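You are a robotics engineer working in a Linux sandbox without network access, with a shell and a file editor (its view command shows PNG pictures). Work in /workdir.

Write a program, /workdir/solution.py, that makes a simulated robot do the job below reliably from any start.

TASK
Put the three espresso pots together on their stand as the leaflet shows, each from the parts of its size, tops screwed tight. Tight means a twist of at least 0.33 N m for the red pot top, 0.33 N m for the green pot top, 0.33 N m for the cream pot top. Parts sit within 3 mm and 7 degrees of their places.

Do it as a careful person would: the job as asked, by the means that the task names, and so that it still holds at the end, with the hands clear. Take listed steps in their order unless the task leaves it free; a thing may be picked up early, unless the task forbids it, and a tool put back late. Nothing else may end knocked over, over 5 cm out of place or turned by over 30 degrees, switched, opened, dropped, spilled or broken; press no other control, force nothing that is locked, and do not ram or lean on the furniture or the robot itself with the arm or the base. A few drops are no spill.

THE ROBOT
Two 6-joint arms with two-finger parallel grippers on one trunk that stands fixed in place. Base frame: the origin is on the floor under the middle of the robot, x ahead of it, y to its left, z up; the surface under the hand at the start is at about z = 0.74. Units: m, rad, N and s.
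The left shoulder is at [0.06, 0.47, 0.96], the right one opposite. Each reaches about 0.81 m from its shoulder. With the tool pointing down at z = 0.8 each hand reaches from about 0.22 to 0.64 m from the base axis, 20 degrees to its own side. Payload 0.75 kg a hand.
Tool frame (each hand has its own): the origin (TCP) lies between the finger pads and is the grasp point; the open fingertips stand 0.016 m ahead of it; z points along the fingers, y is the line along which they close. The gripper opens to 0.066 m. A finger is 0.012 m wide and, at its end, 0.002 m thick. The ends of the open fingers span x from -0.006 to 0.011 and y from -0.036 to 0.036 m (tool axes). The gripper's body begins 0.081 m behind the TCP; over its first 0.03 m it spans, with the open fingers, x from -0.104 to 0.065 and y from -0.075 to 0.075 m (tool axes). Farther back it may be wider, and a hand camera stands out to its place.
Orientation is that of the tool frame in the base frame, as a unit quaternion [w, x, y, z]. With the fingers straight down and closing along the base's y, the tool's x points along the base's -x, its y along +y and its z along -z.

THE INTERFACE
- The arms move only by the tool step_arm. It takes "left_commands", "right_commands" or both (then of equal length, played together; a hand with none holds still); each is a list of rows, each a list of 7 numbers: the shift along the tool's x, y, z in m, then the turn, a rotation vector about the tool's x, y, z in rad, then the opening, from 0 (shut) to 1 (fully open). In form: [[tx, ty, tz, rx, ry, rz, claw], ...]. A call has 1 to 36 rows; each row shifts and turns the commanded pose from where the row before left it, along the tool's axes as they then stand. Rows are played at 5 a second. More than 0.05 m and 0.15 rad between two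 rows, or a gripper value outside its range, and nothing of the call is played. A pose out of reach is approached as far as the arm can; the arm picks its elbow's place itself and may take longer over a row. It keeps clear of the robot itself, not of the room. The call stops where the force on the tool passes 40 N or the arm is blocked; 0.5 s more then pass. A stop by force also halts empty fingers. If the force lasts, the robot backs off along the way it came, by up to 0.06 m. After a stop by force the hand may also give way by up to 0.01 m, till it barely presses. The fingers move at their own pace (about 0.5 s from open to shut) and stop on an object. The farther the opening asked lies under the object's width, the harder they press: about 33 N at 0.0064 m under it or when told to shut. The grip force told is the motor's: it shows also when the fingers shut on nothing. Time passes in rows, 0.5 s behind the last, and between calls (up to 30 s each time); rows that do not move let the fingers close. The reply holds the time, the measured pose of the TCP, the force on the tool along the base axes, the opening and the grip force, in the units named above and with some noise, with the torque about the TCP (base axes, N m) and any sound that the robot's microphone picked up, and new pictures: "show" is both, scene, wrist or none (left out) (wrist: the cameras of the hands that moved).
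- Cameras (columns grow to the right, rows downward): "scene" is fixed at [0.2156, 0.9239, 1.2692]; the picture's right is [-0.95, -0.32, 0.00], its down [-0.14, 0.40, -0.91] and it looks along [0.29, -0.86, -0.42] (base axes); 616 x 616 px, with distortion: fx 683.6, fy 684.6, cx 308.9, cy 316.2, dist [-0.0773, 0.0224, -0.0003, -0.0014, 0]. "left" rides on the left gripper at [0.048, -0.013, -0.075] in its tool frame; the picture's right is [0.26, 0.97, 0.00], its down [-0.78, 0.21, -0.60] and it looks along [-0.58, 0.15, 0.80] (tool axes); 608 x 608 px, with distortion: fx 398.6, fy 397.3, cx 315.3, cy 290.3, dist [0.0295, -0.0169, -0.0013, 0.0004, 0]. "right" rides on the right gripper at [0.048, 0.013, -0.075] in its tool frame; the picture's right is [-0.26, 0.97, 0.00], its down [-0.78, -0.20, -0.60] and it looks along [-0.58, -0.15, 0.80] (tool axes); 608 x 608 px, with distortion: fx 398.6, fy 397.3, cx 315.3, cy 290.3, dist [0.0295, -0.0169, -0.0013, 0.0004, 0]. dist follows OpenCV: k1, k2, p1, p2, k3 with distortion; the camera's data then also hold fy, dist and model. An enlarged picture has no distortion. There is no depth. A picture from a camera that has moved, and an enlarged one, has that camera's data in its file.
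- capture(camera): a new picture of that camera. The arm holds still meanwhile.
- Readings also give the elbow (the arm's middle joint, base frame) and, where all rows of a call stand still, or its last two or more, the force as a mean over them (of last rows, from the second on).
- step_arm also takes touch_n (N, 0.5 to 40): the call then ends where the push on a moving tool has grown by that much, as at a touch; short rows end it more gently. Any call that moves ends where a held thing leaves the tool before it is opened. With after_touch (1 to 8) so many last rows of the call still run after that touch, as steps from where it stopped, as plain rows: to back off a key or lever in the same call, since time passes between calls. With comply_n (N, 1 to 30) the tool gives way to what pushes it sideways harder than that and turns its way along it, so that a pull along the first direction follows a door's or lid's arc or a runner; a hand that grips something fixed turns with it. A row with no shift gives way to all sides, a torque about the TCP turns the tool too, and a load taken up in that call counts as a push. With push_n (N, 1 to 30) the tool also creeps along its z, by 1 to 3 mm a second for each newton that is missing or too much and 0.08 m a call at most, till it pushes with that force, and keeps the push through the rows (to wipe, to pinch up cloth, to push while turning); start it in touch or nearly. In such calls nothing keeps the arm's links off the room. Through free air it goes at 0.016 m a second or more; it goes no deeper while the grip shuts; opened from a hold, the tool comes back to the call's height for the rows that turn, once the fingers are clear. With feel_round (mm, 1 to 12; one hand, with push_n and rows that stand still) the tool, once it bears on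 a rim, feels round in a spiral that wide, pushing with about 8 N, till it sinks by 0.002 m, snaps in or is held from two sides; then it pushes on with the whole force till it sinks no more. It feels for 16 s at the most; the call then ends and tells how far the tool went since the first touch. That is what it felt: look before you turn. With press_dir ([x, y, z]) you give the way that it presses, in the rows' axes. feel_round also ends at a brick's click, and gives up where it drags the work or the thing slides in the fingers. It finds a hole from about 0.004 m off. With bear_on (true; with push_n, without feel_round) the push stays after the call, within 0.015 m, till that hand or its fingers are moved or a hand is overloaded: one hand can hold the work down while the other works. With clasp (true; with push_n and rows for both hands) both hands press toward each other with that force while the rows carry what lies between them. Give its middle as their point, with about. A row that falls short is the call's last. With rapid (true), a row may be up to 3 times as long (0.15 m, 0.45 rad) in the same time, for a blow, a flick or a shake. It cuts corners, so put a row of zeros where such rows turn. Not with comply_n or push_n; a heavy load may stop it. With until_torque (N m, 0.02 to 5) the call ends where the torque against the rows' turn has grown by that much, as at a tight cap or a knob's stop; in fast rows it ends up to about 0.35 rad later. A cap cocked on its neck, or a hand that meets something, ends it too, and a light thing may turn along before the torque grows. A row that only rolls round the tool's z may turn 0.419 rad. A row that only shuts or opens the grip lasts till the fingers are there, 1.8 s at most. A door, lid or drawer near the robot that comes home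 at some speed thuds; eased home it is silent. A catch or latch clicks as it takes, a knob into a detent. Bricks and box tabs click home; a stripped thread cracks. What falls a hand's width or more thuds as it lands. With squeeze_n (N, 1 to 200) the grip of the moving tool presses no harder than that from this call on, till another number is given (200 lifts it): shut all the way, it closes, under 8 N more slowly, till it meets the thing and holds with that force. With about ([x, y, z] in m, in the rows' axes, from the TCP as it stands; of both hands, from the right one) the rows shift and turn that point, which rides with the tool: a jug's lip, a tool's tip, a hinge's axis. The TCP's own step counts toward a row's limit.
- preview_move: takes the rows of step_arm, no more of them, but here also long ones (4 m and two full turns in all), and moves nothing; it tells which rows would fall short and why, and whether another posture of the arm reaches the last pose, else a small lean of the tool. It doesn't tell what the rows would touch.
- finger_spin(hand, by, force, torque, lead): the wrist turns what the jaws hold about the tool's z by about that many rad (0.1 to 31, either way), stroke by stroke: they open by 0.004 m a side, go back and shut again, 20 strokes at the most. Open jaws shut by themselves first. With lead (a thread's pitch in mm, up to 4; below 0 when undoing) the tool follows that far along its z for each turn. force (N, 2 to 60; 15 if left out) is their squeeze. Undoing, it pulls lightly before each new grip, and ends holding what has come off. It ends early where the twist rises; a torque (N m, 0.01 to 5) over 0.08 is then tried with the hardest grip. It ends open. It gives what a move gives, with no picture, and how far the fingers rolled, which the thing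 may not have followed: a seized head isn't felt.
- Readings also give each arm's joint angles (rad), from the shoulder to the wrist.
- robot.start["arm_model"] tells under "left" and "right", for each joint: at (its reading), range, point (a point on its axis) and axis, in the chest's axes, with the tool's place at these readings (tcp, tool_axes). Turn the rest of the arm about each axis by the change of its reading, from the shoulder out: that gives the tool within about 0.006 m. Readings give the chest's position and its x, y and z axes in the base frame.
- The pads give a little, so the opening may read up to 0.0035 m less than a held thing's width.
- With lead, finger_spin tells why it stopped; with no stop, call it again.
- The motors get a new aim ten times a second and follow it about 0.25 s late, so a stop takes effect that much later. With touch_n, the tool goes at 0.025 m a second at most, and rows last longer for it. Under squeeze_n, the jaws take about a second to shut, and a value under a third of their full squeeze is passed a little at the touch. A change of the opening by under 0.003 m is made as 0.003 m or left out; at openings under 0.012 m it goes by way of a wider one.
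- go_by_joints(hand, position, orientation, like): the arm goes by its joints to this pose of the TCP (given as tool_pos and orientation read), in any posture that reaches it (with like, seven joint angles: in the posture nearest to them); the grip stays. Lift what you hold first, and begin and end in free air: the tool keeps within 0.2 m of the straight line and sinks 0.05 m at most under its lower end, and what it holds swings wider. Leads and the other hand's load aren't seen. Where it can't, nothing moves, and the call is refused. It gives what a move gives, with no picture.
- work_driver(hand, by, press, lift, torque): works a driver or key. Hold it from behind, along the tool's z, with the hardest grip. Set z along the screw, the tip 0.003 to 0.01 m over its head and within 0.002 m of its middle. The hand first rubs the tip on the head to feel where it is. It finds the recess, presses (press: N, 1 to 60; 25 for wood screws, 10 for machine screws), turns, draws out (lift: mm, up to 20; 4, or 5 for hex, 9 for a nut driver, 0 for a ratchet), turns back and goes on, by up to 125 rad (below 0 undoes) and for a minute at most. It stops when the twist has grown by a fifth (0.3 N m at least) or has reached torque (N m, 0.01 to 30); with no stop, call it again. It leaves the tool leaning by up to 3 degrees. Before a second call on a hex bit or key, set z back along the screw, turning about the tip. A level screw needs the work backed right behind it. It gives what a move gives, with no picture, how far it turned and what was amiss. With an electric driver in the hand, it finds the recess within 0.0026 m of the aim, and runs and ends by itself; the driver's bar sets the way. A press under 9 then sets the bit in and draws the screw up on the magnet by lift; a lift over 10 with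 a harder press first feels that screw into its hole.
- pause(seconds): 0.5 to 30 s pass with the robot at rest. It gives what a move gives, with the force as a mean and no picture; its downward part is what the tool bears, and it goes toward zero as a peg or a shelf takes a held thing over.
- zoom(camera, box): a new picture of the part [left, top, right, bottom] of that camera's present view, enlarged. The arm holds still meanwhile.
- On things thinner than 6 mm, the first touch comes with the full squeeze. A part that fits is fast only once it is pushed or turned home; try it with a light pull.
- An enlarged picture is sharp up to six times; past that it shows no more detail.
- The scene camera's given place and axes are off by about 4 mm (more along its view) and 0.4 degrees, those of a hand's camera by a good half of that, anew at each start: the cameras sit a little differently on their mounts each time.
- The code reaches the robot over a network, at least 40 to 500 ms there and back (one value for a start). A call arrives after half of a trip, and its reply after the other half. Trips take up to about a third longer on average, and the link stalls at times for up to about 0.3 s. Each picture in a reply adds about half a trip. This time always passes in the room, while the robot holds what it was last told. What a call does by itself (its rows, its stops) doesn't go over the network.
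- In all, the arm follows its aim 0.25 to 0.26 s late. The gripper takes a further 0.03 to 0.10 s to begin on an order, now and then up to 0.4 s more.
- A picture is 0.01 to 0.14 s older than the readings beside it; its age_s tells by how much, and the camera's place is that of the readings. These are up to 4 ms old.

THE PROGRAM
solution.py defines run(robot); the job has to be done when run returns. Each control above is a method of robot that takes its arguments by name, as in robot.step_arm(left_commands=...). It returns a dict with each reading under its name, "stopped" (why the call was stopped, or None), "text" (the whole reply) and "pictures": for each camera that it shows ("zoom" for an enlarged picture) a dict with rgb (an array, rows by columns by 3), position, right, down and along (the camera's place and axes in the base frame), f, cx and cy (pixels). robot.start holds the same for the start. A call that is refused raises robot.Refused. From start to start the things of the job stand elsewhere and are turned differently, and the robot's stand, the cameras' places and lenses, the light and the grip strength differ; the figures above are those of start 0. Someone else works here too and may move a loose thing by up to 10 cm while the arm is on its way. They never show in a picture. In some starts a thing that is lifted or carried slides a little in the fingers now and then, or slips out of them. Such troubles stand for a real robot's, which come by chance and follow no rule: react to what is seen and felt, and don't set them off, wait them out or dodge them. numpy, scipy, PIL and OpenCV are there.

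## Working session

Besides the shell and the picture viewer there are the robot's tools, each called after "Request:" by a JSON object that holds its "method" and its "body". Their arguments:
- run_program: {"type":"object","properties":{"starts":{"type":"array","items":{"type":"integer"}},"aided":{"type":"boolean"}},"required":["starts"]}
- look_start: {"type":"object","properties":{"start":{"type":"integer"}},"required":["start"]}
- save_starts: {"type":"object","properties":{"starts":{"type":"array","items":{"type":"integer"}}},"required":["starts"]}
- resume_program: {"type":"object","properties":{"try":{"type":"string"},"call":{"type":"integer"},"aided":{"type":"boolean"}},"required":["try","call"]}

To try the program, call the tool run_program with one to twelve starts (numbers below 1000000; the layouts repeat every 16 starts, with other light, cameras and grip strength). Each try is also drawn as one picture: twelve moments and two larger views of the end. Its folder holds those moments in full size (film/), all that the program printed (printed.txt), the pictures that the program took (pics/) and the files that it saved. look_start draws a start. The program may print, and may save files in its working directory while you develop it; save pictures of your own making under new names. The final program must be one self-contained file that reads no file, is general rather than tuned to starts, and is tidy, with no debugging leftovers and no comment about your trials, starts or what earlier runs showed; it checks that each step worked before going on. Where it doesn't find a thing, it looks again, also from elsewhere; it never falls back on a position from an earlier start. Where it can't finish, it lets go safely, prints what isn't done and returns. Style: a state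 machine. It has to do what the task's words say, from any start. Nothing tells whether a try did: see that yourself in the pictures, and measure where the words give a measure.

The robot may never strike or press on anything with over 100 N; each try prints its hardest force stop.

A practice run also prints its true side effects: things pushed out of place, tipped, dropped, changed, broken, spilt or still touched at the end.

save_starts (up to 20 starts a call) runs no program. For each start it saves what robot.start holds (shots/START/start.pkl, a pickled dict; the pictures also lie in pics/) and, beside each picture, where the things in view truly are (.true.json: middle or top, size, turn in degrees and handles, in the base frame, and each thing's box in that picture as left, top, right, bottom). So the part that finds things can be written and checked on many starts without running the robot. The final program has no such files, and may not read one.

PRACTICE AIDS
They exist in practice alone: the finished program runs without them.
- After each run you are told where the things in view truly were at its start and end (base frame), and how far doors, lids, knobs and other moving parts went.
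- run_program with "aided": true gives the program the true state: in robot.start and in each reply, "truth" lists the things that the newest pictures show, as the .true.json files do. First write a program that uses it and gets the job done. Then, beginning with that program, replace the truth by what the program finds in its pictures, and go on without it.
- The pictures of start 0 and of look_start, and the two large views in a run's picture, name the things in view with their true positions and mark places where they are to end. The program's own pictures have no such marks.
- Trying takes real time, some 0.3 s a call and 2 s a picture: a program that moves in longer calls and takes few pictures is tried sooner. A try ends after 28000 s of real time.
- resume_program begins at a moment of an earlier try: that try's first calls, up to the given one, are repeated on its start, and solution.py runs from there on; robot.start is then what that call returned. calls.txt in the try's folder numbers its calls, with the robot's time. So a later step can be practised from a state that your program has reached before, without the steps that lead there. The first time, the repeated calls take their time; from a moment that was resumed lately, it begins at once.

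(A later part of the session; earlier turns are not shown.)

```bash
cd /workdir; cat src/30_vision* src/40_shapes*
```

```text
# ---------------------------------------------------------------- pictures and edge fitting

FINE = np.array([2.5, 1.5, 1, 0.6, 0.5]) * MM


class View:
    """A picture with its camera's pose, and the part of it that the fingers cover."""

    def __init__(self, picture, pose):
        self.rgb, self.pose = picture["rgb"], pose
        self.focal = np.array([picture["f"], picture.get("fy", picture["f"])])
        self.centre = np.array([picture["cx"], picture["cy"]])
        self.distortion = np.array(picture.get("dist", np.zeros(5)), float)
        self.size = np.array(self.rgb.shape[1::-1])
        self.image, self.blurs = cv2.GaussianBlur(self.rgb.astype(np.uint16) * 256, (0, 0), 0.8), {}
        self.covered = np.zeros(self.rgb.shape[:2], np.uint8)

    @property
    def eye(self):
        return self.pose[:3, 3]

    def project(self, points):
        local = (np.asarray(points) - self.eye) @ self.pose[:3, :3]
        depth = np.maximum(local[..., 2], 5 * MM)
        x, y = local[..., 0] / depth, local[..., 1] / depth
        k1, k2, p1, p2, k3 = self.distortion
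        r2 = np.minimum(x * x + y * y, 2.0)
        gain = 1 + r2 * (k1 + r2 * (k2 + r2 * k3))
        return np.stack([x * gain + 2 * p1 * x * y + p2 * (r2 + 2 * x * x),
                         y * gain + p1 * (r2 + 2 * y * y) + 2 * p2 * x * y], -1) * self.focal + self.centre

    def scale(self, point):
        """Pixels per metre at a point."""
        return self.focal[0] / max((point - self.eye) @ self.pose[:3, 2], 0.02)

    def blurred(self, width):
        level = max(0, round(np.log2(width)))
        if level not in self.blurs:
            self.blurs[level] = cv2.GaussianBlur(self.rgb, (0, 0), 0.6 * 2 ** level)
        return self.blurs[level]

    def cover(self, hulls):
        for hull in hulls:
            corners = np.clip(self.project(hull), -20000, 20000).astype(np.int32)
            cv2.fillConvexPoly(self.covered, cv2.convexHull(corners), 1)

    def shows(self, pixels):
        inside = np.all((pixels > 3) & (pixels < self.size - 4), axis=-1)
        index = np.clip(pixels, 0, self.size - 1).astype(int)
        return inside & (self.covered[index[..., 1], index[..., 0]] == 0)

    def sample(self, pixels, image=None):
        grid = np.asarray(pixels, np.float32)
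        grid = grid if grid.ndim == 3 else grid[None]
        image, depth = (self.image, 256) if image is None else (image, 1)
        values = cv2.remap(image, grid[..., 0], grid[..., 1], cv2.INTER_LINEAR, borderMode=cv2.BORDER_REPLICATE) / np.float32(depth)
        return values if np.ndim(pixels) == 3 else values[0]

    def find_edges(self, pixels, normals, signed, reach):
        """Offset along each normal to the likeliest edge within reach, and its strength."""
        steps = np.arange(-reach - 1.5, reach + 1.51, 0.5)
        line = pixels[:, None] + normals[:, None] * steps[:, None]
        side = normals[:, None, ::-1] * [1.5, -1.5]
        profile = sum(self.sample(line + k * side) for k in (-1, 0, 1)) / 3
        change = profile[:, 2:] - profile[:, :-2]
        slope = np.where(signed[:, None], change.mean(2), length(change) / np.sqrt(3))
        middle, steps = slope[:, 1:-1], steps[2:-2]
        peak = (middle >= slope[:, :-2]) & (middle > slope[:, 2:]) & (middle > 1.0)
        merit = np.where(peak, np.abs(middle) ** 0.7 * np.exp(-0.5 * (1.3 * steps / reach) ** 2), 0)
        row, best = np.arange(len(pixels)), merit.argmax(1)
        a, b, c = (slope[row, best + k] for k in range(3))
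        return steps[best] + 0.25 * (a - c) / np.minimum(a - 2 * b + c, -1e-6), np.where(merit.max(1) > 0, b, 0)


def hidden(points, eye, hiders):
    found = np.zeros(len(points), bool)
    for hider in hiders:
        back = inverse(hider.pose)
        found |= hider.shape.hides(apply(back, points), apply(back, eye), 1 * MM)
    return found


class Outline:
    """The edges of a shape that one view should show, as points with normals in the picture.

    A shape lists an edge point as nine numbers: its place, its tangent, and the direction
    of the brighter side (zero if that may be either).
    """

    def __init__(self, shape, pose, view, hiders=()):
        edges = shape.edges(apply(inverse(pose), view.eye))
        points = apply(pose, edges[:, :3])
        keep = view.shows(view.project(points))
        keep[keep] = ~hidden(points[keep], view.eye, hiders)
        self.view, self.local = view, edges[keep, :3]
        self.pixels = view.project(points[keep])
        along, bright = (view.project(apply(pose, self.local + 1e-4 * edges[keep, k:k + 3])) - self.pixels
                         for k in (3, 6))
        self.normals = unit(along)[:, ::-1] * [1, -1]
        self.normals[(bright * self.normals).sum(1) < 0] *= -1
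        self.signed = edges[keep, 6:].any(1)
        self.offsets, self.strengths = np.zeros((2, len(self.local)))

    def search(self, reach):
        if len(self.local):
            self.offsets, self.strengths = self.view.find_edges(self.pixels, self.normals, self.signed, reach)
        return self

    def misses(self, pose):
        """Distances in pixels from the edges found to the shape at this pose."""
        return ((self.view.project(apply(pose, self.local)) - self.pixels) * self.normals).sum(1) - self.offsets


def slid(shape, pose, views, reach, hiders=(), axes=np.eye(3)):
    """The pose slid along the first two axes to where the views show the shape's edges best, and that merit."""
    step = max(0.5 * MM, reach / 16, 1 / max(view.scale(pose[:3, 3]) for view in views))
    grid = np.array(list(itertools.product(np.arange(-reach, reach + step / 2, step), repeat=2)))
    merit, count = np.zeros(len(grid)), 10
    for view in views:
        outline = Outline(shape, pose, view, hiders)
        if len(outline.local):
            points, width = apply(pose, outline.local), max(1.0, step * view.scale(pose[:3, 3]))
            slope = np.stack([view.project(points + MM * axes[:, k]) - outline.pixels for k in (X, Y)], 1) / MM
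            pixels, across = outline.pixels[:, None] + grid @ slope, outline.normals[:, None] * width
            change = view.sample(pixels + across, view.blurred(width)) - view.sample(pixels - across, view.blurred(width))
            strength = np.where(outline.signed[:, None], change.mean(2), 0.8 * length(change) / np.sqrt(3))
            merit += np.tanh(strength / 25).sum(0)
            count += len(points)
    best = np.argmax(merit * (1 - 0.1 * (length(grid) / reach) ** 2))
    return shift(*(axes[:, :2] @ grid[best])) @ pose, merit[best] / count


class Fit:
    """Pose of a shape that best matches the edges in some views, held near a prior by its spread.

    The spread gives standard deviations of a step (shift, turn) in the given axes.
    """

    def __init__(self, shape, prior, spread, views, reaches, hiders=(), start=None, axes=np.eye(3)):
        self.pose = prior if start is None else start
        stiffness = np.kron(np.eye(2), axes.T) / np.array(spread)[:, None]
        for reach in reaches:
            pixels = [max(1.5, reach * view.scale(self.pose[:3, 3])) for view in views]
            self.outlines = [Outline(shape, self.pose, v, hiders).search(p) for v, p in zip(views, pixels)]
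            counts = [len(outline.local) for outline in self.outlines]
            soft = np.repeat(np.maximum(np.array(pixels) / 5, 0.5), counts)
            strengths = np.concatenate([outline.strengths for outline in self.outlines])
            trust = np.clip(strengths / 8, 0, 1) * 0.1 / soft ** 2
            slope = np.stack([self.misses(nudged(self.pose, step)) for step in np.eye(6) * 1e-6], 1)
            slope = (slope - self.misses(self.pose)[:, None]) / 1e-6
            for width in (4, 2, 1, 1):
                misses = self.misses(self.pose)
                weights = trust / (1 + (misses / soft / width) ** 2) ** 1.5
                self.information = slope.T @ (slope * weights[:, None])
                pull = slope.T @ (weights * misses) + stiffness.T @ stiffness @ between(prior, self.pose)
                self.pose = nudged(self.pose, -np.linalg.solve(self.information + stiffness.T @ stiffness, pull))
        self.count = len(strengths)
        hits = np.clip(strengths / 5, 0, 1) * np.exp(-0.5 * (self.misses(self.pose) / (1.6 * soft)) ** 2)
        self.support = hits.sum() / (self.count + 10)

    def misses(self, pose):
        return np.concatenate([outline.misses(pose) for outline in self.outlines])


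def surest(fits):
    return max(fits, key=lambda fit: fit.support)


def line_edge(start, end, bright=(0, 0, 0), count=20):
    start, end = np.array(start, float), np.array(end, float)
    shares = (np.arange(count)[:, None] + 0.5) / count
    return np.hstack([start + shares * (end - start), np.tile([*unit(end - start), *bright], (count, 1))])


def ring_edge(radius, height, outward=0, upward=0, sides=0, count=60):
    """A level circle or polygon; the brighter side lies so far outward and upward of it."""
    angle = (np.arange(count) + 0.5) * 2 * np.pi / count
    facing = angle - wrapped(angle - np.pi / sides, 2 * np.pi / sides) if sides else angle
    radius = radius * np.cos(np.pi / sides) / np.cos(angle - facing) if sides else radius
    cos, sin, one = np.cos(facing), np.sin(facing), np.ones(count)
    return np.stack([radius * np.cos(angle), radius * np.sin(angle), height * one, -sin, cos, 0 * one,
                     outward * cos, outward * sin, upward * one], 1)


# ---------------------------------------------------------------- shapes

class Fingers:
    """Both fingers at an opening, in the tool frame. Lengths of one finger are in mm from its inner face."""

    TIP = np.array([3.0, 0, 16]) * MM
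    BLADE = [(-1.8, 0, 16), (7.8, 0, 16), (7.8, 2.2, 16), (-1.8, 2.2, 16),
             (-19, 4.7, -32), (-19, 23, -32), (22, 4.7, -32), (18, 23, -32)]
    KNUCKLE = [(x, y, z) for y in (6.5, 27) for x, z in ((-19, -32), (16, -32), (24, -42), (28, -54), (20, -70), (-27, -58))]

    def __init__(self, opening):
        self.opening = opening

    def both(self, points):
        points = np.array(points) * MM + [0, self.opening / 2, 0]
        return points, points * [1, -1, 1]

    def hulls(self, margin=0.7 * MM):
        return [hull + margin * np.sign(hull - hull.mean(0)) for hull in self.both(self.BLADE) + self.both(self.KNUCKLE)]

    def points(self):
        blade = np.linspace(self.BLADE[:4], np.array(self.BLADE)[[4, 6, 7, 5]], 5).reshape(-1, 3)
        return np.vstack(self.both(np.vstack([blade, self.KNUCKLE])))

    def edges(self, eye):
        corners = self.both([(4.7, 0, 16), (-0.7, 0, 16), (-2.6, 0.2, 13.7), (-18.3, 4.56, -30),
                             (8.42, 2.95, 14), (13.25, 13.42, -10)])
        return np.vstack([edge for side, c in zip((1, -1), corners) for edge in (
            line_edge(c[0], c[1], (0, -side, 1), 10), line_edge(c[2], c[3], (-1, -side, 0), 30),
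            line_edge(c[4], c[5], (0, side, 1), 30))])


class Body:
    """A shape at a pose."""

    def __init__(self, shape, pose):
        self.shape, self.pose = shape, pose


class Ring:
    """A ring seat of the stand; the origin lies on the deck in its middle."""

    TOP, WALL, BEVEL = 6 * MM, 4.5 * MM, 0.75 * MM

    def __init__(self, size):
        self.radius, self.height = (37.6 + 4 * size) * MM, 0.0

    def edges(self, eye):
        found = []
        for radius, facing in ((self.radius, 1), (self.radius - self.WALL, -1)):
            for height, upward in ((self.TOP - self.BEVEL, 1), (self.BEVEL, -1)):
                ring = ring_edge(radius, height, upward=upward)
                found.append(ring[facing * (unit(ring[:, :2]) * unit(eye - ring[:, :3])[:, :2]).sum(1) > 0.15])
        return np.vstack(found)


class Stand:
    """The board with its three ring seats; the origin lies under its middle."""

    HALF, DECK = np.array([125, 108.5]) * MM, 12 * MM
    RINGS = [Ring(size) for size in range(3)]
    SEATS = np.array([(-72.0, -55.25, 12), (68.27, -53.25, 12), (0.17, 55.13, 12)]) * MM
    SPOTS = np.array([(-88, 70, 12), (88, 70, 12), (-3, -78, 12)]) * MM

    def edges(self, eye):
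        found = [ring.edges(eye - seat) + np.r_[seat, np.zeros(6)] for ring, seat in zip(self.RINGS, self.SEATS)]
        corners = np.array([(1, 1), (-1, 1), (-1, -1), (1, -1)]) * (self.HALF - 0.6 * MM)
        for a, b in zip(corners, np.roll(corners, -1, 0)):
            outward = unit(a + b)
            if outward @ (eye[:2] - a) < 0:
                found.append(line_edge([*a, self.DECK], [*b, self.DECK], [*outward, 0], 40))
        return np.vstack(found)


class Leaflet:
    """The leaning card; the origin lies under the middle of its lower edge."""

    FACE = shift(z=4 * MM) @ turn(Y, 30 * DEG)
    HALF_WIDTH, HEIGHT = 211 * MM, 300 * MM
    CORNERS = apply(FACE, np.array([(0, 1, 1), (0, 1, 0), (0, -1, 0), (0, -1, 1)]) * [0, HALF_WIDTH, HEIGHT])

    def edges(self, eye):
        return np.vstack([line_edge(a, b, count=40) for a, b in zip(self.CORNERS, self.CORNERS[1:])])


class Lathe:
    """A part that is round or ten-sided about its z axis, with the origin under its middle.

    All is given in mm. slices: (height, inner radius, outer radius) from bottom to top;
    faceted: the heights between which it is ten-sided; rims: (radius, height, outward, upward)
    as for ring_edge; flanks: (radius, height, radius, height, outward) of walls seen in outline;
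    ribs: (radius, height, radius, height) of the edges between the ten sides.
    """

    def __init__(self, slices, rims, flanks=(), faceted=(0, 0), ribs=()):
        self.slices, self.faceted = np.array(slices) * MM, np.array(faceted) * MM
        self.rims, self.flanks = rims, flanks
        self.height, self.radius = self.slices[-1, 0], self.slices[:, 2].max()
        self.levels = np.unique(np.r_[self.slices[:, 0], np.arange(0, self.height, 4 * MM)])
        corners = turn(Z, np.arange(10) * np.pi / 5)[:, :3, :3] * MM
        self.rings = np.vstack(
            [ring_edge(r * MM, z * MM, outward, upward, 10 * self.is_faceted(z * MM), 60 if r > 6 else 16)
             for r, z, outward, upward in rims]
            + [line_edge(corner @ [r0, 0, z0], corner @ [r1, 0, z1], count=5) for r0, z0, r1, z1 in ribs for corner in corners])

    def is_faceted(self, height):
        return (height > self.faceted[0]) & (height < self.faceted[1])

    def walls(self, heights):
        return (np.interp(heights, self.slices[:, 0], self.slices[:, k]) for k in (1, 2))

    def hides(self, points, eye, margin):
        """Which points have this part between them and the eye."""
        rays = eye - points
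        share = (self.levels - points[:, 2:]) / (rays[:, 2:] + 1e-9)
        passed, z = (share < 1) & (share * np.abs(rays[:, 2:]) > 0.3 * MM), self.levels
        if abs(eye[Z] - self.height / 2) < length(eye[:2]):
            abreast = -(points * rays)[:, :2].sum(1, keepdims=True) / (rays[:, :2] ** 2).sum(1, keepdims=True)
            more = abreast + np.linspace(-1, 1, 7) * self.radius / length(rays)[:, None]
            heights = points[:, 2:] + more * rays[:, 2:]
            passed = np.hstack([passed, (more * length(rays)[:, None] > 3 * MM) & (heights > 0) & (heights < self.height)])
            share, z = np.hstack([share, more]), np.hstack([np.broadcast_to(z, share.shape), heights])
        x, y = (points[:, k:k + 1] + share * rays[:, k:k + 1] for k in (X, Y))
        facet = np.cos(wrapped(np.arctan2(y, x) - np.pi / 10, np.pi / 5)) / np.cos(np.pi / 10)
        radius = np.hypot(x, y) * np.where(self.is_faceted(z), facet, 1)
        inner, outer = self.walls(z)
        outside, within = passed & (radius > outer + margin), passed & (radius < inner - margin)
        starts_outside = np.hypot(points[:, 0], points[:, 1]) > np.mean([*self.walls(points[:, 2])], 0) + margin
        starts_outside &= points[:, 2] < self.height - 4 * MM
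        return (passed & ~outside & ~within).any(1) | ((outside.any(1) | starts_outside) & within.any(1))

    def edges(self, eye):
        found = [self.rings]
        bearing, distance = np.arctan2(eye[1], eye[0]), np.hypot(eye[0], eye[1])
        for r0, z0, r1, z1, outward in self.flanks:
            cosine = (r0 * MM + (eye[2] - z0 * MM) * (r1 - r0) / (z1 - z0)) / (distance + 1e-9)
            for angle in bearing + np.arccos(cosine) * np.array([1, -1]) if abs(cosine) < 1 else ():
                out = np.array([np.cos(angle), np.sin(angle), 0])
                found.append(line_edge((r0 * out + [0, 0, z0]) * MM, (r1 * out + [0, 0, z1]) * MM, outward * out, 10))
        found = np.vstack(found)
        return found[~self.hides(found[:, :3], eye, 0)]
```

```bash
cd /workdir; cat src/42_parts* src/60_plan*
```

```text
# ---------------------------------------------------------------- the parts

SIZES = ("small", "medium", "large")
SPINS = np.arange(20) * np.pi / 10

# Colours, as the ranges of log(red / green) and log(blue / green).
METAL = (-0.04, 0.08), (-0.12, 0.04)
RED = (0.6, 5.0), (-0.8, 0.5)
GREEN = (-1.5, -0.25), (-0.6, -0.15)
CREAM = (0.0, 0.26), (-0.45, -0.06)
BROWN = (0.22, 0.45), (-0.7, -0.38)


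class Part:
    """A thing on the table. Lengths in the class attributes are in mm.

    LIFTS: the heights over the table at which it may stand. TOPPLED: the tilts, in degrees, at which it may lie.
    LEAST: the support from which a fit counts as a find. PATCH: where its colour is taken, as shares
    of its first rim. SQUEEZE: the grip in N. ENTRY: the height over its place at which it is still free.
    """

    LIFTS, TOPPLED, LEAST, PATCH, COLOURS = (0, 4, 8, 12), (), 0.4, (0.4, 0.7), (METAL,) * 3
    PLAY = 0.002, 0.0005, 0.002, 0.01, 0.15, 0.05
    STOP, ASKEW, SLACK, HOLD, OFF_CENTRE, TIPPY = -1, ((2, 5),), 3.5, 0, 4.5, False
    level, bite, nose, tight = 0.0, 0.0, 0.0, True
    RESTS_ON, SQUEEZE, ENTRY, PITCHES, AWKWARD, SPINS = None, 10, 8, np.arange(-16, 22) / 20, 1.0, SPINS

    def __init__(self, size):
        self.size, self.name = size, f"{SIZES[size]} {type(self).__name__.lower()}"
        self.pose, self.placed, self.setbacks, self.failures = None, False, 0, []
        self.shape = self.held_shape = self.form(4 * size, 8 * size)
        self.middle = np.array([0, 0, self.shape.height * 0.7])

    def colours(self, pose, view):
        """Pixels of its own colour in a view. On its side, what does not face upward may mirror the table."""
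        if lying(pose):
            heights = np.linspace(0.15, 0.8, 16) * self.shape.height
            facing = unit((unit(view.eye - pose[:3, 3]) + [0, 0, 1]) @ pose[:3, :2])
            patch = np.c_[np.outer([*self.shape.walls(heights)][1], facing), heights]
        else:
            radius, height = np.array(self.shape.rims[0][:2]) * MM
            patch = np.vstack([ring_edge(radius * share, height, count=16)[:, :3] for share in self.PATCH])
        pixels = view.project(apply(pose, patch))
        return list(view.sample(pixels)[view.shows(pixels)])

    def likeness(self, colours):
        """How well some pixels agree with its colour, from 0 to 1."""
        if not colours:
            return 0.0
        red, green, blue = np.median(colours, 0) + 1
        hue, (low, high) = np.log([red / green, blue / green]), np.transpose(self.COLOURS[self.size])
        return np.exp(-0.5 * (length(hue - np.clip(hue, low, high)) / 0.08) ** 2)

    def oriented(self, pose, views):
        """The pose turned to agree with the views; most parts look the same all round."""
        return pose

    def unease(self, poses, distance, angle):
        """How much each tool pose is like those at which something has gone wrong with it."""
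        return sum(np.exp(-(length((poses - failure)[:, :3, 3]) / distance) ** 2
                          - ((poses - failure)[:, :3, :3] ** 2).sum((1, 2)) / 2 / angle ** 2)
                   for failure in self.failures) + np.zeros(len(poses))

    def points(self):
        return np.vstack([ring_edge(radius, height, count=8)[:, :3] for height, _, radius in self.shape.slices])

    def levelled(self, pose):
        """The pose made upright about its first rim, if it nearly is."""
        rim = shift(z=self.shape.rims[0][1] * MM)
        return shift(*(pose @ rim)[:3, 3]) @ turn(Z, yaw_of(pose)) @ inverse(rim) if tilt_of(pose) < 4 * DEG else pose

    def over(self):
        """The height over a grasp at which the fingertips are clear of it."""
        return self.shape.radius + 10 * MM if lying(self.pose) else self.depth + self.bite + 7 * MM

    def hover(self):
        """The height over its place at which it is clear of what takes it."""
        return max(self.ENTRY * MM, -self.level) + 6 * MM

    def lowest(self, pose):
        """The height of its lowest point at a pose."""
        return pose[2, 3] + (self.shape.slices[:, 0] * pose[2, 2] - self.shape.slices[:, 2] * np.sin(tilt_of(pose))).min()

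    def distance(self, points):
        """How far points are from the cylinder round it."""
        local = apply(inverse(self.pose), points)
        return np.maximum(np.hypot(local[..., X], local[..., Y]) - self.shape.radius,
                          np.abs(local[..., Z] - self.shape.height / 2) - self.shape.height / 2)

    def restings(self):
        """Its poses when it has toppled onto the origin."""
        poses = [turn(Y, tilt * DEG) @ turn(Z, np.pi / 10) for tilt in self.TOPPLED]
        return [shift(*-apply(pose, self.middle)[:2], -self.lowest(pose)) @ pose for pose in poses]

    def clashes(self, pose, other):
        """Whether it would be in the other part's place at this pose."""
        apart = length((apply(pose, self.middle) - apply(other.pose, other.middle))[:2])
        return apart < 0.7 * (self.shape.radius + other.shape.radius) and {type(self), type(other)} != {Cup, Basket}

    def grasps(self, pitch):
        """Sets of like tool poses in the part's frame. The pads touch it at a depth under its top, a bite behind their tips."""
        pad = Fingers.TIP + [2 * MM * np.sin(2 * pitch), 0, -self.bite]
        return [turn(Z, SPINS) @ shift(z=self.shape.height - self.depth) @ tool_down(0, pitch) @ shift(*-pad)]


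class Boiler(Part):
    TOPPLED, SQUEEZE, ENTRY, SLACK = (101,), 20, 9, 5.5

    def form(self, wider, taller):
        neck, base, top = 22.65 + wider, 32 + wider, 50 + taller
        self.width, self.depth, self.bite = 2 * neck * MM, 2.5 * MM, 5.5 * MM
        return Lathe([(0, 0, base), (2.5, 0, base), (top - 14.1, neck - 4.4, neck + 1.5), (top - 14, neck - 4.4, neck + 2.4),
                      (top - 10.6, neck - 4.4, neck + 2.4), (top - 10.5, neck - 4.4, neck), (top, neck - 4.4, neck)],
                     [(neck - 4.4, top, 1, 0), (neck, top, 0, 0), (neck + 2.4, top - 10.6, 0, 0), (base, 2.5, 0, 0)],
                     faceted=(-1, top - 14.05), ribs=[(base + 0.05, 2.5, neck + 1.55, top - 14.1)])


class Basket(Part):
    LIFTS, TOPPLED, LEAST, SQUEEZE = (0, 8, 11), (64, 76), 0.4, 10
    ENTRY, STOP, RESTS_ON, PITCHES, AWKWARD = 19, 19, Boiler, np.r_[np.arange(-18, 19) / 10, 0.85, 0.95], 0.7
    ASKEW, HOLD, TIPPY = ((2, 5), (10, 19)), 20, True

    def form(self, wider, taller):
        flange, cup, top = 21.9 + wider, 17.3 + wider, 46 + taller
        floor, neck = top - 20.5, top - 32
        self.width, self.depth, self.bite = 2 * flange * MM, 4 * MM, 7 * MM
        self.level, self.nose = (4.5 - top) * MM, floor * MM
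        return Lathe([(0, 0, 4.5), (neck, 0, 4.5), (floor, 0, cup), (floor + 0.1, cup - 1.2, cup), (top - 4.3, cup - 1.2, cup),
                      (top - 4.2, cup - 1.2, flange), (top - 3.2, cup - 1.2, flange), (top - 3.1, cup - 1.2, cup),
                      (top, cup - 1.2, cup)],
                     [(cup - 1.4, top, 1, 0), (flange - 0.15, top - 3.2, 0, 0), (cup - 0.15, floor, 0, 0), (4.5, 0, 0, 0)],
                     [(4.5, 0, 4.5, neck, 0), (4.5, neck, cup, floor, 0), (cup, floor, cup, top - 5, 0)])


class Gasket(Part):
    LIFTS, LEAST, PATCH, OFF_CENTRE = (0, 8, 15), 0.45, (0.91,), 3
    ENTRY, STOP, RESTS_ON, level, PLAY = 5.5, 5.5, Basket, -3.5 * MM, (0.003, 0.001, 0.003, 0.1, 0.1, 0.1)

    def __init__(self, size):
        """In the fingers it may be brighter or darker than what is behind it."""
        super().__init__(size)
        outer, inner = (rim[0] for rim in self.shape.rims)
        self.held_shape = Lathe([(0.7, inner, outer), (3.2, inner, outer)],
                                [(radius, z, 0, 0) for z in (3.2, 0.75) for radius in (outer, inner)])

    def form(self, wider, taller):
        outer = 22.5 + wider
        self.width, self.depth = 4.5 * MM, 2.7 * MM
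        return Lathe([(0, outer - 4.5, outer), (3.5, outer - 4.5, outer)], [(outer, 3.3, -1, 0), (outer - 4.5, 3.3, 1, 0)])

    def grasps(self, pitch):
        """It is taken by its wall, so that it stays round."""
        wall, height = self.shape.radius - self.width / 2, (0.8 + 3.5 * abs(np.sin(pitch))) * MM
        return [turn(Z, SPINS) @ shift(z=height) @ tool_down(0, pitch) @ shift(y=side * wall) @ shift(*-Fingers.TIP) for side in (1, -1)]


class Disc(Part):
    LIFTS, LEAST, SQUEEZE, OFF_CENTRE = (0, 8, 15), 0.55, 8, 3
    ENTRY, STOP, RESTS_ON, level = 4.3, 4.3, Basket, -3 * MM

    def form(self, wider, taller):
        outer = 22.5 + wider
        self.width, self.depth, self.bite = 2 * outer * MM, 0.5 * MM, 3.3 * MM
        return Lathe([(0, 0, outer - 7.5), (2.9, 0, outer - 7.5), (3, 0, outer), (4, 0, outer)], [(outer - 0.45, 4, 0, 0)])


class Top(Part):
    """Its frame is turned so that the handle is at the middle of the last side."""

    TOPPLED, COLOURS, SQUEEZE, ENTRY, SLACK = (86,), (RED, GREEN, CREAM), 200, 13, 6
    RESTS_ON, PITCHES, AWKWARD, HANDLE = Boiler, np.arange(-8, 9) / 10, 2.0, -np.pi / 10
    PLAY = 0.002, 0.002, 0.002, 0.05, 0.05, 0.05

    def form(self, wider, taller):
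        rim, waist, collar, top = 31.05 + wider, 24.5 + wider, 26.6 + wider, 63 + taller
        self.width, self.depth, self.slope = 2.6 * MM, 14 * MM, np.arctan2(rim - waist, top - 18)
        self.level, self.span, self.tight = -3.5 * MM, (2 * rim - 26) * MM, False
        self.turned, self.twists, self.push, self.drift = 0.0, [], 14, 0.0
        return Lathe([(0, 0, collar), (16, 0, collar), (17.9, 0, waist), (18, waist - 2.55, waist), (top, rim - 2.55, rim)],
                     [(rim, top, 0, 0), (rim - 2.55, top, 1, 0), (collar, 0.5, 0, 0), (waist + 0.05, 18.4, 0, 0)],
                     faceted=(17.5, top + 1), ribs=[(waist + 0.1, 18.5, rim + 0.05, top)])

    def grasps(self, pitch):
        """It is too wide for the gripper, and is taken by a side that has neither handle nor spout."""
        wall = (self.shape.radius - self.width / 2) * np.cos(np.pi / 10) - self.depth * np.tan(self.slope)
        sides = turn(Z, self.HANDLE + np.array([1, 2, 3, 4, 6, 7, 8, 9]) * np.pi / 5)
        return [sides @ shift(wall, 0, self.shape.height - self.depth) @ turn(Y, self.slope) @ turn(Z, way * np.pi / 2)
                @ shift(x=8 * MM * np.sin(pitch)) @ tool_down(0, pitch) @ shift(*-Fingers.TIP) for way in (1, -1)]

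    def oriented(self, pose, views):
        """The pose turned by whole sides, so that the handle is where the views show a dark grey stripe."""
        poses, score = pose @ turn(Z, SPINS[::2]), np.r_[0.1, np.zeros(9)]
        stripes = [(self.shape.radius + out * MM, side * MM, self.shape.height - 7 * MM)
                   for side in (-10, 0, 10) for out in (8, 12, 16, 20)]
        for view in views:
            pixels = view.project(apply(poses @ turn(Z, self.HANDLE), stripes))
            left, middle, right = np.log(view.sample(pixels) + 8).reshape(10, 3, 4, 3).swapaxes(0, 1)
            darker = np.clip(np.minimum(left.max(-1), right.max(-1)) - middle.max(-1), -0.1, 0.6)
            score += ((darker * (np.ptp(middle, axis=-1) < 0.35) - 0.1) * view.shows(pixels)[:, 4:8]).mean(1)
        return poses[score.argmax()]

    def distance(self, points):
        handle = apply(self.pose @ turn(Z, self.HANDLE), [self.shape.radius + 12 * MM, 0, self.shape.height - 15 * MM])
        return np.minimum(super().distance(points), length(points - handle) - 20 * MM)

    def rises(self):
        """By how much the twist of each stroke lay over that of the first, free-running ones."""
        return np.array(self.twists) - (np.median(self.twists[:5]) if self.twists else 0)

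    def hub(self, lean):
        """The point of the tool that stays in the middle of the rim while the spread fingers turn the top.

        Fingers that lean far stay back a little, to keep their tips off the far wall.
        """
        back = max(0, lean - 0.5) * (18 - 4 * self.size)
        return np.array([2 + 12 * lean - back * np.cos(lean), 0, back * np.sin(lean)]) * MM

    def spread(self, way, shares):
        """The tool poses at these shares (from 1 to -1) of a stroke."""
        rim = shift(*apply(self.pose, [0, 0, self.shape.height]))
        return rim @ tool_down(way.heading + way.half * np.asarray(shares), way.lean) @ shift(*-self.hub(way.lean))


class Lid(Part):
    LIFTS, LEAST, PATCH, COLOURS, SQUEEZE = (0, 4, 8), 0.45, (0.55, 0.8), (RED, GREEN, CREAM), 20
    RESTS_ON, level, SPINS, ENTRY = Top, -6 * MM, SPINS[::2], 9

    def form(self, wider, taller):
        rim = 31 + wider
        self.width, self.depth, self.bite = 15 * MM, 4 * MM, 7 * MM
        return Lathe([(0, 0, rim - 4.5), (5.9, 0, rim - 4.5), (6, 0, rim), (8.1, 0, rim), (17, 0, 5.5), (31.2, 0, 7.6), (33, 0, 4)],
                     [(rim, 8.1, 0, 0), (7.6, 31.2, 1, 0)], [(5.5, 18, 7.6, 31.2, 1)], faceted=(5.95, 15))


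class Cup(Part):
    """A holder on the tray: no part of a pot, but in the way."""

    LIFTS, LEAST, COLOURS = (8,), 0.5, (BROWN,) * 3

    def form(self, wider, taller):
        outer, top = 19.2 + wider, 27 + taller
        return Lathe([(0, outer - 4, outer), (top, outer - 4, outer)],
                     [(outer - 4, top, 1, 0), (outer, top, 0, 0), (outer, 0.3, 0, 0)], [(outer, 0, outer, top, 0)])


STEPS = Boiler, Basket, Gasket, Disc, Top, Lid


# ---------------------------------------------------------------- planning

Transfer = namedtuple("Transfer", "cost hand grasp place final")
Strokes = namedtuple("Strokes", "cost hand heading lean half")


def box_points(*spans):
    """Points on the faces of a box given in mm."""
    axes = [np.linspace(low, high, int((high - low) / 28) + 2) for low, high in spans]
    return np.array([point for point in itertools.product(*axes) if any(map(tuple.__contains__, spans, point))]) * MM


class Room:
    """Where everything is, and how well a hand can work there."""

    WALL, RACK, TALLEST, DETOUR = 0.88, 0.53, TABLE + 85 * MM, 1.8
    BODY = np.vstack([box_points((-24, 30), (-76, 76), (-104, -72)), box_points((45, 65), (-26, 26), (-92, -67)),
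                      box_points((-110, -45), (-30, 30), (-142, -92)), box_points((-38, 36), (-38, 38), (-220, -125))])

    def __init__(self):
        self.stand, self.seats, self.leaflet, self.bare, self.left_end = None, [], None, [], 0.58
        self.parts = {(kind, size): kind(size) for kind in STEPS + (Cup,) for size in range(3)}

    def known(self, *without):
        return [part for part in self.parts.values() if part.pose is not None and part not in without]

    def pot(self, size):
        """The parts of a pot that are in their places, from the bottom up."""
        return [self.parts[kind, size] for kind in STEPS if self.parts[kind, size].placed]

    def set_stand(self, pose):
        self.stand = pose
        self.seats = [Body(ring, pose @ shift(*seat)) for ring, seat in zip(Stand.RINGS, Stand.SEATS)]

    def seat_of(self, part):
        return self.parts[part.RESTS_ON, part.size] if part.RESTS_ON else self.seats[part.size]

    def place_of(self, part):
        """Where a part belongs: upright, on the axis of what takes it."""
        seat = self.seat_of(part)
        return shift(*apply(seat.pose, [0, 0, seat.shape.height])) @ shift(z=part.level) @ turn(Z, yaw_of(seat.pose))

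    def clearance(self, points, without=()):
        """The least distance from each set of points to the wall, the rack beside the table, the leaflet and the parts."""
        least = np.minimum(self.WALL - points[..., X], np.maximum(self.left_end - points[..., Y], self.RACK - points[..., X])).min(-1)
        if self.leaflet is not None:
            x, y, z = np.moveaxis(apply(inverse(self.leaflet @ Leaflet.FACE), points), -1, 0)
            least = np.minimum(least, np.max([-x, np.abs(y) - Leaflet.HALF_WIDTH, z - Leaflet.HEIGHT], 0).min(-1))
        for part in self.known(*without):
            close = (length(points - part.pose[:3, 3]) < 0.14).any(-1)
            if close.any():
                least[close] = np.minimum(least[close], part.distance(points[close]).min(-1))
        return least

    def hand_clearance(self, poses, opening, touched=(), floor=BOARD):
        """The clearance of a hand at each pose. The fingers may be near the touched parts and the floor."""
        fingers, body = apply(poses, Fingers(opening).points()), apply(poses, self.BODY)
        least = np.min([self.clearance(fingers, touched) + 3 * MM, self.clearance(body), body[..., Z].min(-1) - BOARD], 0)
        return np.where(fingers[..., Z].min(-1) < floor, -1, least)

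    def effort(self, hand, poses, opening, touched=(), floor=BOARD):
        """How awkward each pose is for a hand: stretched, near a joint's end, or near things. Infinite if impossible."""
        q = hand.joints(np.stack([poses, shift(z=30 * MM) @ poses]))
        margin, cost = hand.margin(q).min(0), np.full(len(poses), np.inf)
        able = margin > -0.01
        if able.any():
            gap = self.hand_clearance(poses[able], opening, touched, floor)
            cost[able] = (3 * np.maximum(1.3 - q[0, able, 2], 0) ** 2 + np.interp(margin[able], (-0.01, 0.04, 0.25), (5, 0.42, 0))
                          + 0.03 * length(q[0, able, 3::2]) + 0.02 * length((q[0, able] - hand.q)[:, 3::2])
                          + np.interp(gap / MM, (-2, 4, 16), (8, 0.75, 0), left=np.inf))
        return cost

    def taking(self, hand, part, pose, grasps):
        """The effort of each grasp (in the part's frame) of a part at a pose."""
        touched = [part] + [other for other in self.pot(part.size) if length(other.pose[:2, 3] - pose[:2, 3]) < 20 * MM]
        poses, floor = pose @ grasps, min(part.lowest(pose) - 2 * MM, BOARD + 8 * MM)
        return self.effort(hand, poses, part.width + 14 * MM, touched, floor) + 0.2 * part.unease(poses, 0.15, 0.3)

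    def putting(self, hand, part, place, grasp, spins):
        """The least effort of bringing a part, held by a grasp, to a place, and the place turned accordingly."""
        places = place @ turn(Z, spins)
        cost = self.taking(hand, part, place, turn(Z, spins) @ grasp)
        return cost.min(), places[cost.argmin()]

    def transfer(self, hand, part, pose, place, final, spins):
        """The easiest way for a hand to take a part from a pose to a place."""
        best, weight = Transfer(np.inf, hand, None, None, final), 1.5 if final else 1
        for pitch in sorted(part.PITCHES, key=abs):
            awkward = part.AWKWARD * pitch ** 2 + 0.2 * max(-pitch, 0)
            for grasps in part.grasps(pitch) if awkward < best.cost else ():
                cost = awkward + self.taking(hand, part, pose, grasps)
                if cost.min() < best.cost:
                    further, turned = self.putting(hand, part, place, grasps[cost.argmin()], spins)
                    if cost.min() + weight * further < best.cost:
                        best = Transfer(cost.min() + weight * further, hand, grasps[cost.argmin()], turned, final)
        return best

    def spots(self, part):
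        """Free places, on the stand's deck or the bare table, at which a part can be set down on its way."""
        rings = np.array([ring.radius for ring in Stand.RINGS])
        found = [self.stand @ shift(*spot) for spot in Stand.SPOTS
                 if not lying(part.pose) and (length(Stand.SEATS - spot) - rings).min() > part.shape.radius + 2 * MM]
        found = [pose for pose in found if not near(self.known(part), pose, 60 * MM)]
        for pose in self.bare:
            if len(found) < 8 and all(length(pose[:2, 3] - other[:2, 3]) > 0.07 for other in found):
                found += [] if near(self.known(part), pose, 0.11) else [pose]
        return found

    def route(self, hands, part):
        """The next transfer of a part: to its place or, where that is much easier, to a spot for a new grip."""
        place = self.place_of(part)
        best = min((self.transfer(hand, part, part.pose, place, True, part.SPINS) for hand in hands), key=lambda way: way.cost)
        spots = self.spots(part)
        stops = [(spot, part.SPINS) for spot in spots]
        if lying(part.pose):
            stops += [(spot @ turn(Z, spin) @ part.restings()[0], [0]) for spot in spots[:4] for spin in SPINS[::2]]
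        detour = self.DETOUR + 0.5 * part.TIPPY
        for stop, spins in stops if best.cost > detour + 0.5 else ():
            way = min((self.transfer(hand, part, part.pose, stop, False, spins) for hand in hands), key=lambda way: way.cost)
            for hand in hands if way.cost + detour < best.cost else ():
                cost = way.cost + detour + self.transfer(hand, part, way.place, place, True, part.SPINS).cost
                best = way._replace(cost=cost) if cost < best.cost else best
        return best

    def strokes(self, hands, top):
        """The easiest way to turn a top with the fingers spread inside its rim."""
        ways = []
        for hand, lean, aside in itertools.product(hands, np.arange(0, 0.9, 0.05), (0, -0.2, 0.2)):
            way = Strokes(0, hand, hand.heading_to(top.pose[:3, 3]) + aside, lean, np.clip(0.2 / (lean + 0.01), 0.42, 0.9))
            cost = self.effort(hand, top.spread(way, np.linspace(-1, 1, 5)), top.span, self.pot(top.size))
            ways.append(way._replace(cost=cost.max() + 0.6 * lean ** 2 + abs(aside)))
        return min(ways, key=lambda way: way.cost)

    def pinch(self, hand, boiler, way):
        """The easiest tool pose for a pinch of a boiler's neck that closes along a way."""
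        found = []
        for pitch in np.arange(-4, 10) / 10:
            poses = shift(z=5.5 * MM) @ boiler.pose @ boiler.grasps(pitch)[0]
            cost = self.effort(hand, poses, FULL_OPENING, self.pot(boiler.size))
            cost += pitch ** 2 + 4 * (1 - np.abs(poses[:, :2, Y] @ way))
            found.append((cost.min(), poses[cost.argmin()]))
        return min(found, key=lambda one: one[0])[1]

    def sighting(self, hand, target, distance, heading, lean, twist=np.eye(4)):
        """A free tool pose that faces a target, leant no more than it needs to be; None if there is none."""
        for farther, more in itertools.product((1, 1.3), np.arange(0, 1.15, 0.05)):
            pose = hand.facing(target, distance * farther, tool_down(heading, lean + more) @ twist)
            pose[Y, 3], pose[Z, 3] = min(pose[Y, 3], self.left_end - 0.13), max(pose[Z, 3], TABLE + 0.13)
            if hand.margin(hand.joints(pose)) > 0.1 and self.hand_clearance(pose[None], FULL_OPENING)[0] > 20 * MM:
                return pose
        return None

    def vantage(self, hand, pose, part, thing, hiders=()):
        """A tool pose a little above this one, from which the camera sees much of a thing, for the work on a part."""
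        offsets = np.array(list(itertools.product((-50, -25, 0, 25, 50), (-50, -25, 0, 25, 50), (20, 45, 70)))) * MM
        poses = np.array([shift(*offset) for offset in offsets]) @ pose
        points = np.vstack([hand.points(), self.BODY])
        gaps = np.minimum(*(self.clearance(apply(ends, points), [hand.load]) for ends in (poses, (poses + pose) / 2)))
        able = (hand.margin(hand.joints(poses)) > 0.02) & (gaps > min(gaps.max(), 8 * MM) - MM)
        view, best, most = hand.view_of(hand.lens), shift(z=20 * MM) @ pose, 0
        favours = (1 - 3 * length(offsets)) * 0.6 ** part.unease(poses, 30 * MM, 0.3)
        for tool, favour in zip(poses[able], favours[able]):
            view.pose = tool @ hand.mount
            load = [Body(hand.load.shape, tool @ hand.load_pose)] if hand.load else []
            slant = length(unit(view.eye - apply(thing.pose, [0, 0, thing.shape.height]))[:2])
            pixels = Outline(thing.shape, thing.pose, view, load + list(hiders)).pixels
            worth = np.clip(np.minimum(pixels, view.size - pixels).min(1) / 60, 0, 1).sum() * favour * min(1, 0.5 + slant)
            best, most = (tool, worth) if worth > most else (best, most)
        return best

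    def path(self, hand, pose):
        """The lowest joint path to a pose that keeps clear of what is known, and above what may be unknown."""
        shares = np.linspace(0, 1, 41)[:, None]
        line = hand.q + (hand.joints(pose) - hand.q) * np.clip(1.4 * shares - 0.2, 0, 1)
        hump = np.clip(4 * np.minimum(shares, 1 - shares), 0, 1)
        points, best, least = np.vstack([hand.points(), self.BODY]), None, np.inf
        for lift, fold in sorted(itertools.product((0, 0.05, 0.1, 0.15, 0.2, 0.3, 0.4, 0.55, 0.7), (0, 0.25, 0.5)), key=sum):
            path = np.clip(line + hump * [0, -lift - fold / 2, fold, 0, -fold / 2, 0], *JOINT_RANGE)
            poses = hand.pose(path)
            swept, tools = apply(poses, points), poses[:, :3, 3]
            gaps = np.stack([self.clearance(swept, [hand.load]), swept[..., Z].min(-1) - self.TALLEST])
            wanted = np.minimum(*(gaps[:, [end]] - 2 * MM + 0.3 * length(tools - tools[end]) for end in (0, -1)))
            lack = (np.minimum(wanted, (15 if hand.load else 35) * MM) - gaps).max()
            best, least = (path, lack) if lack < least else (best, least)
            if least <= 0:
                break
        return np.vstack([hand.q, best])
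```

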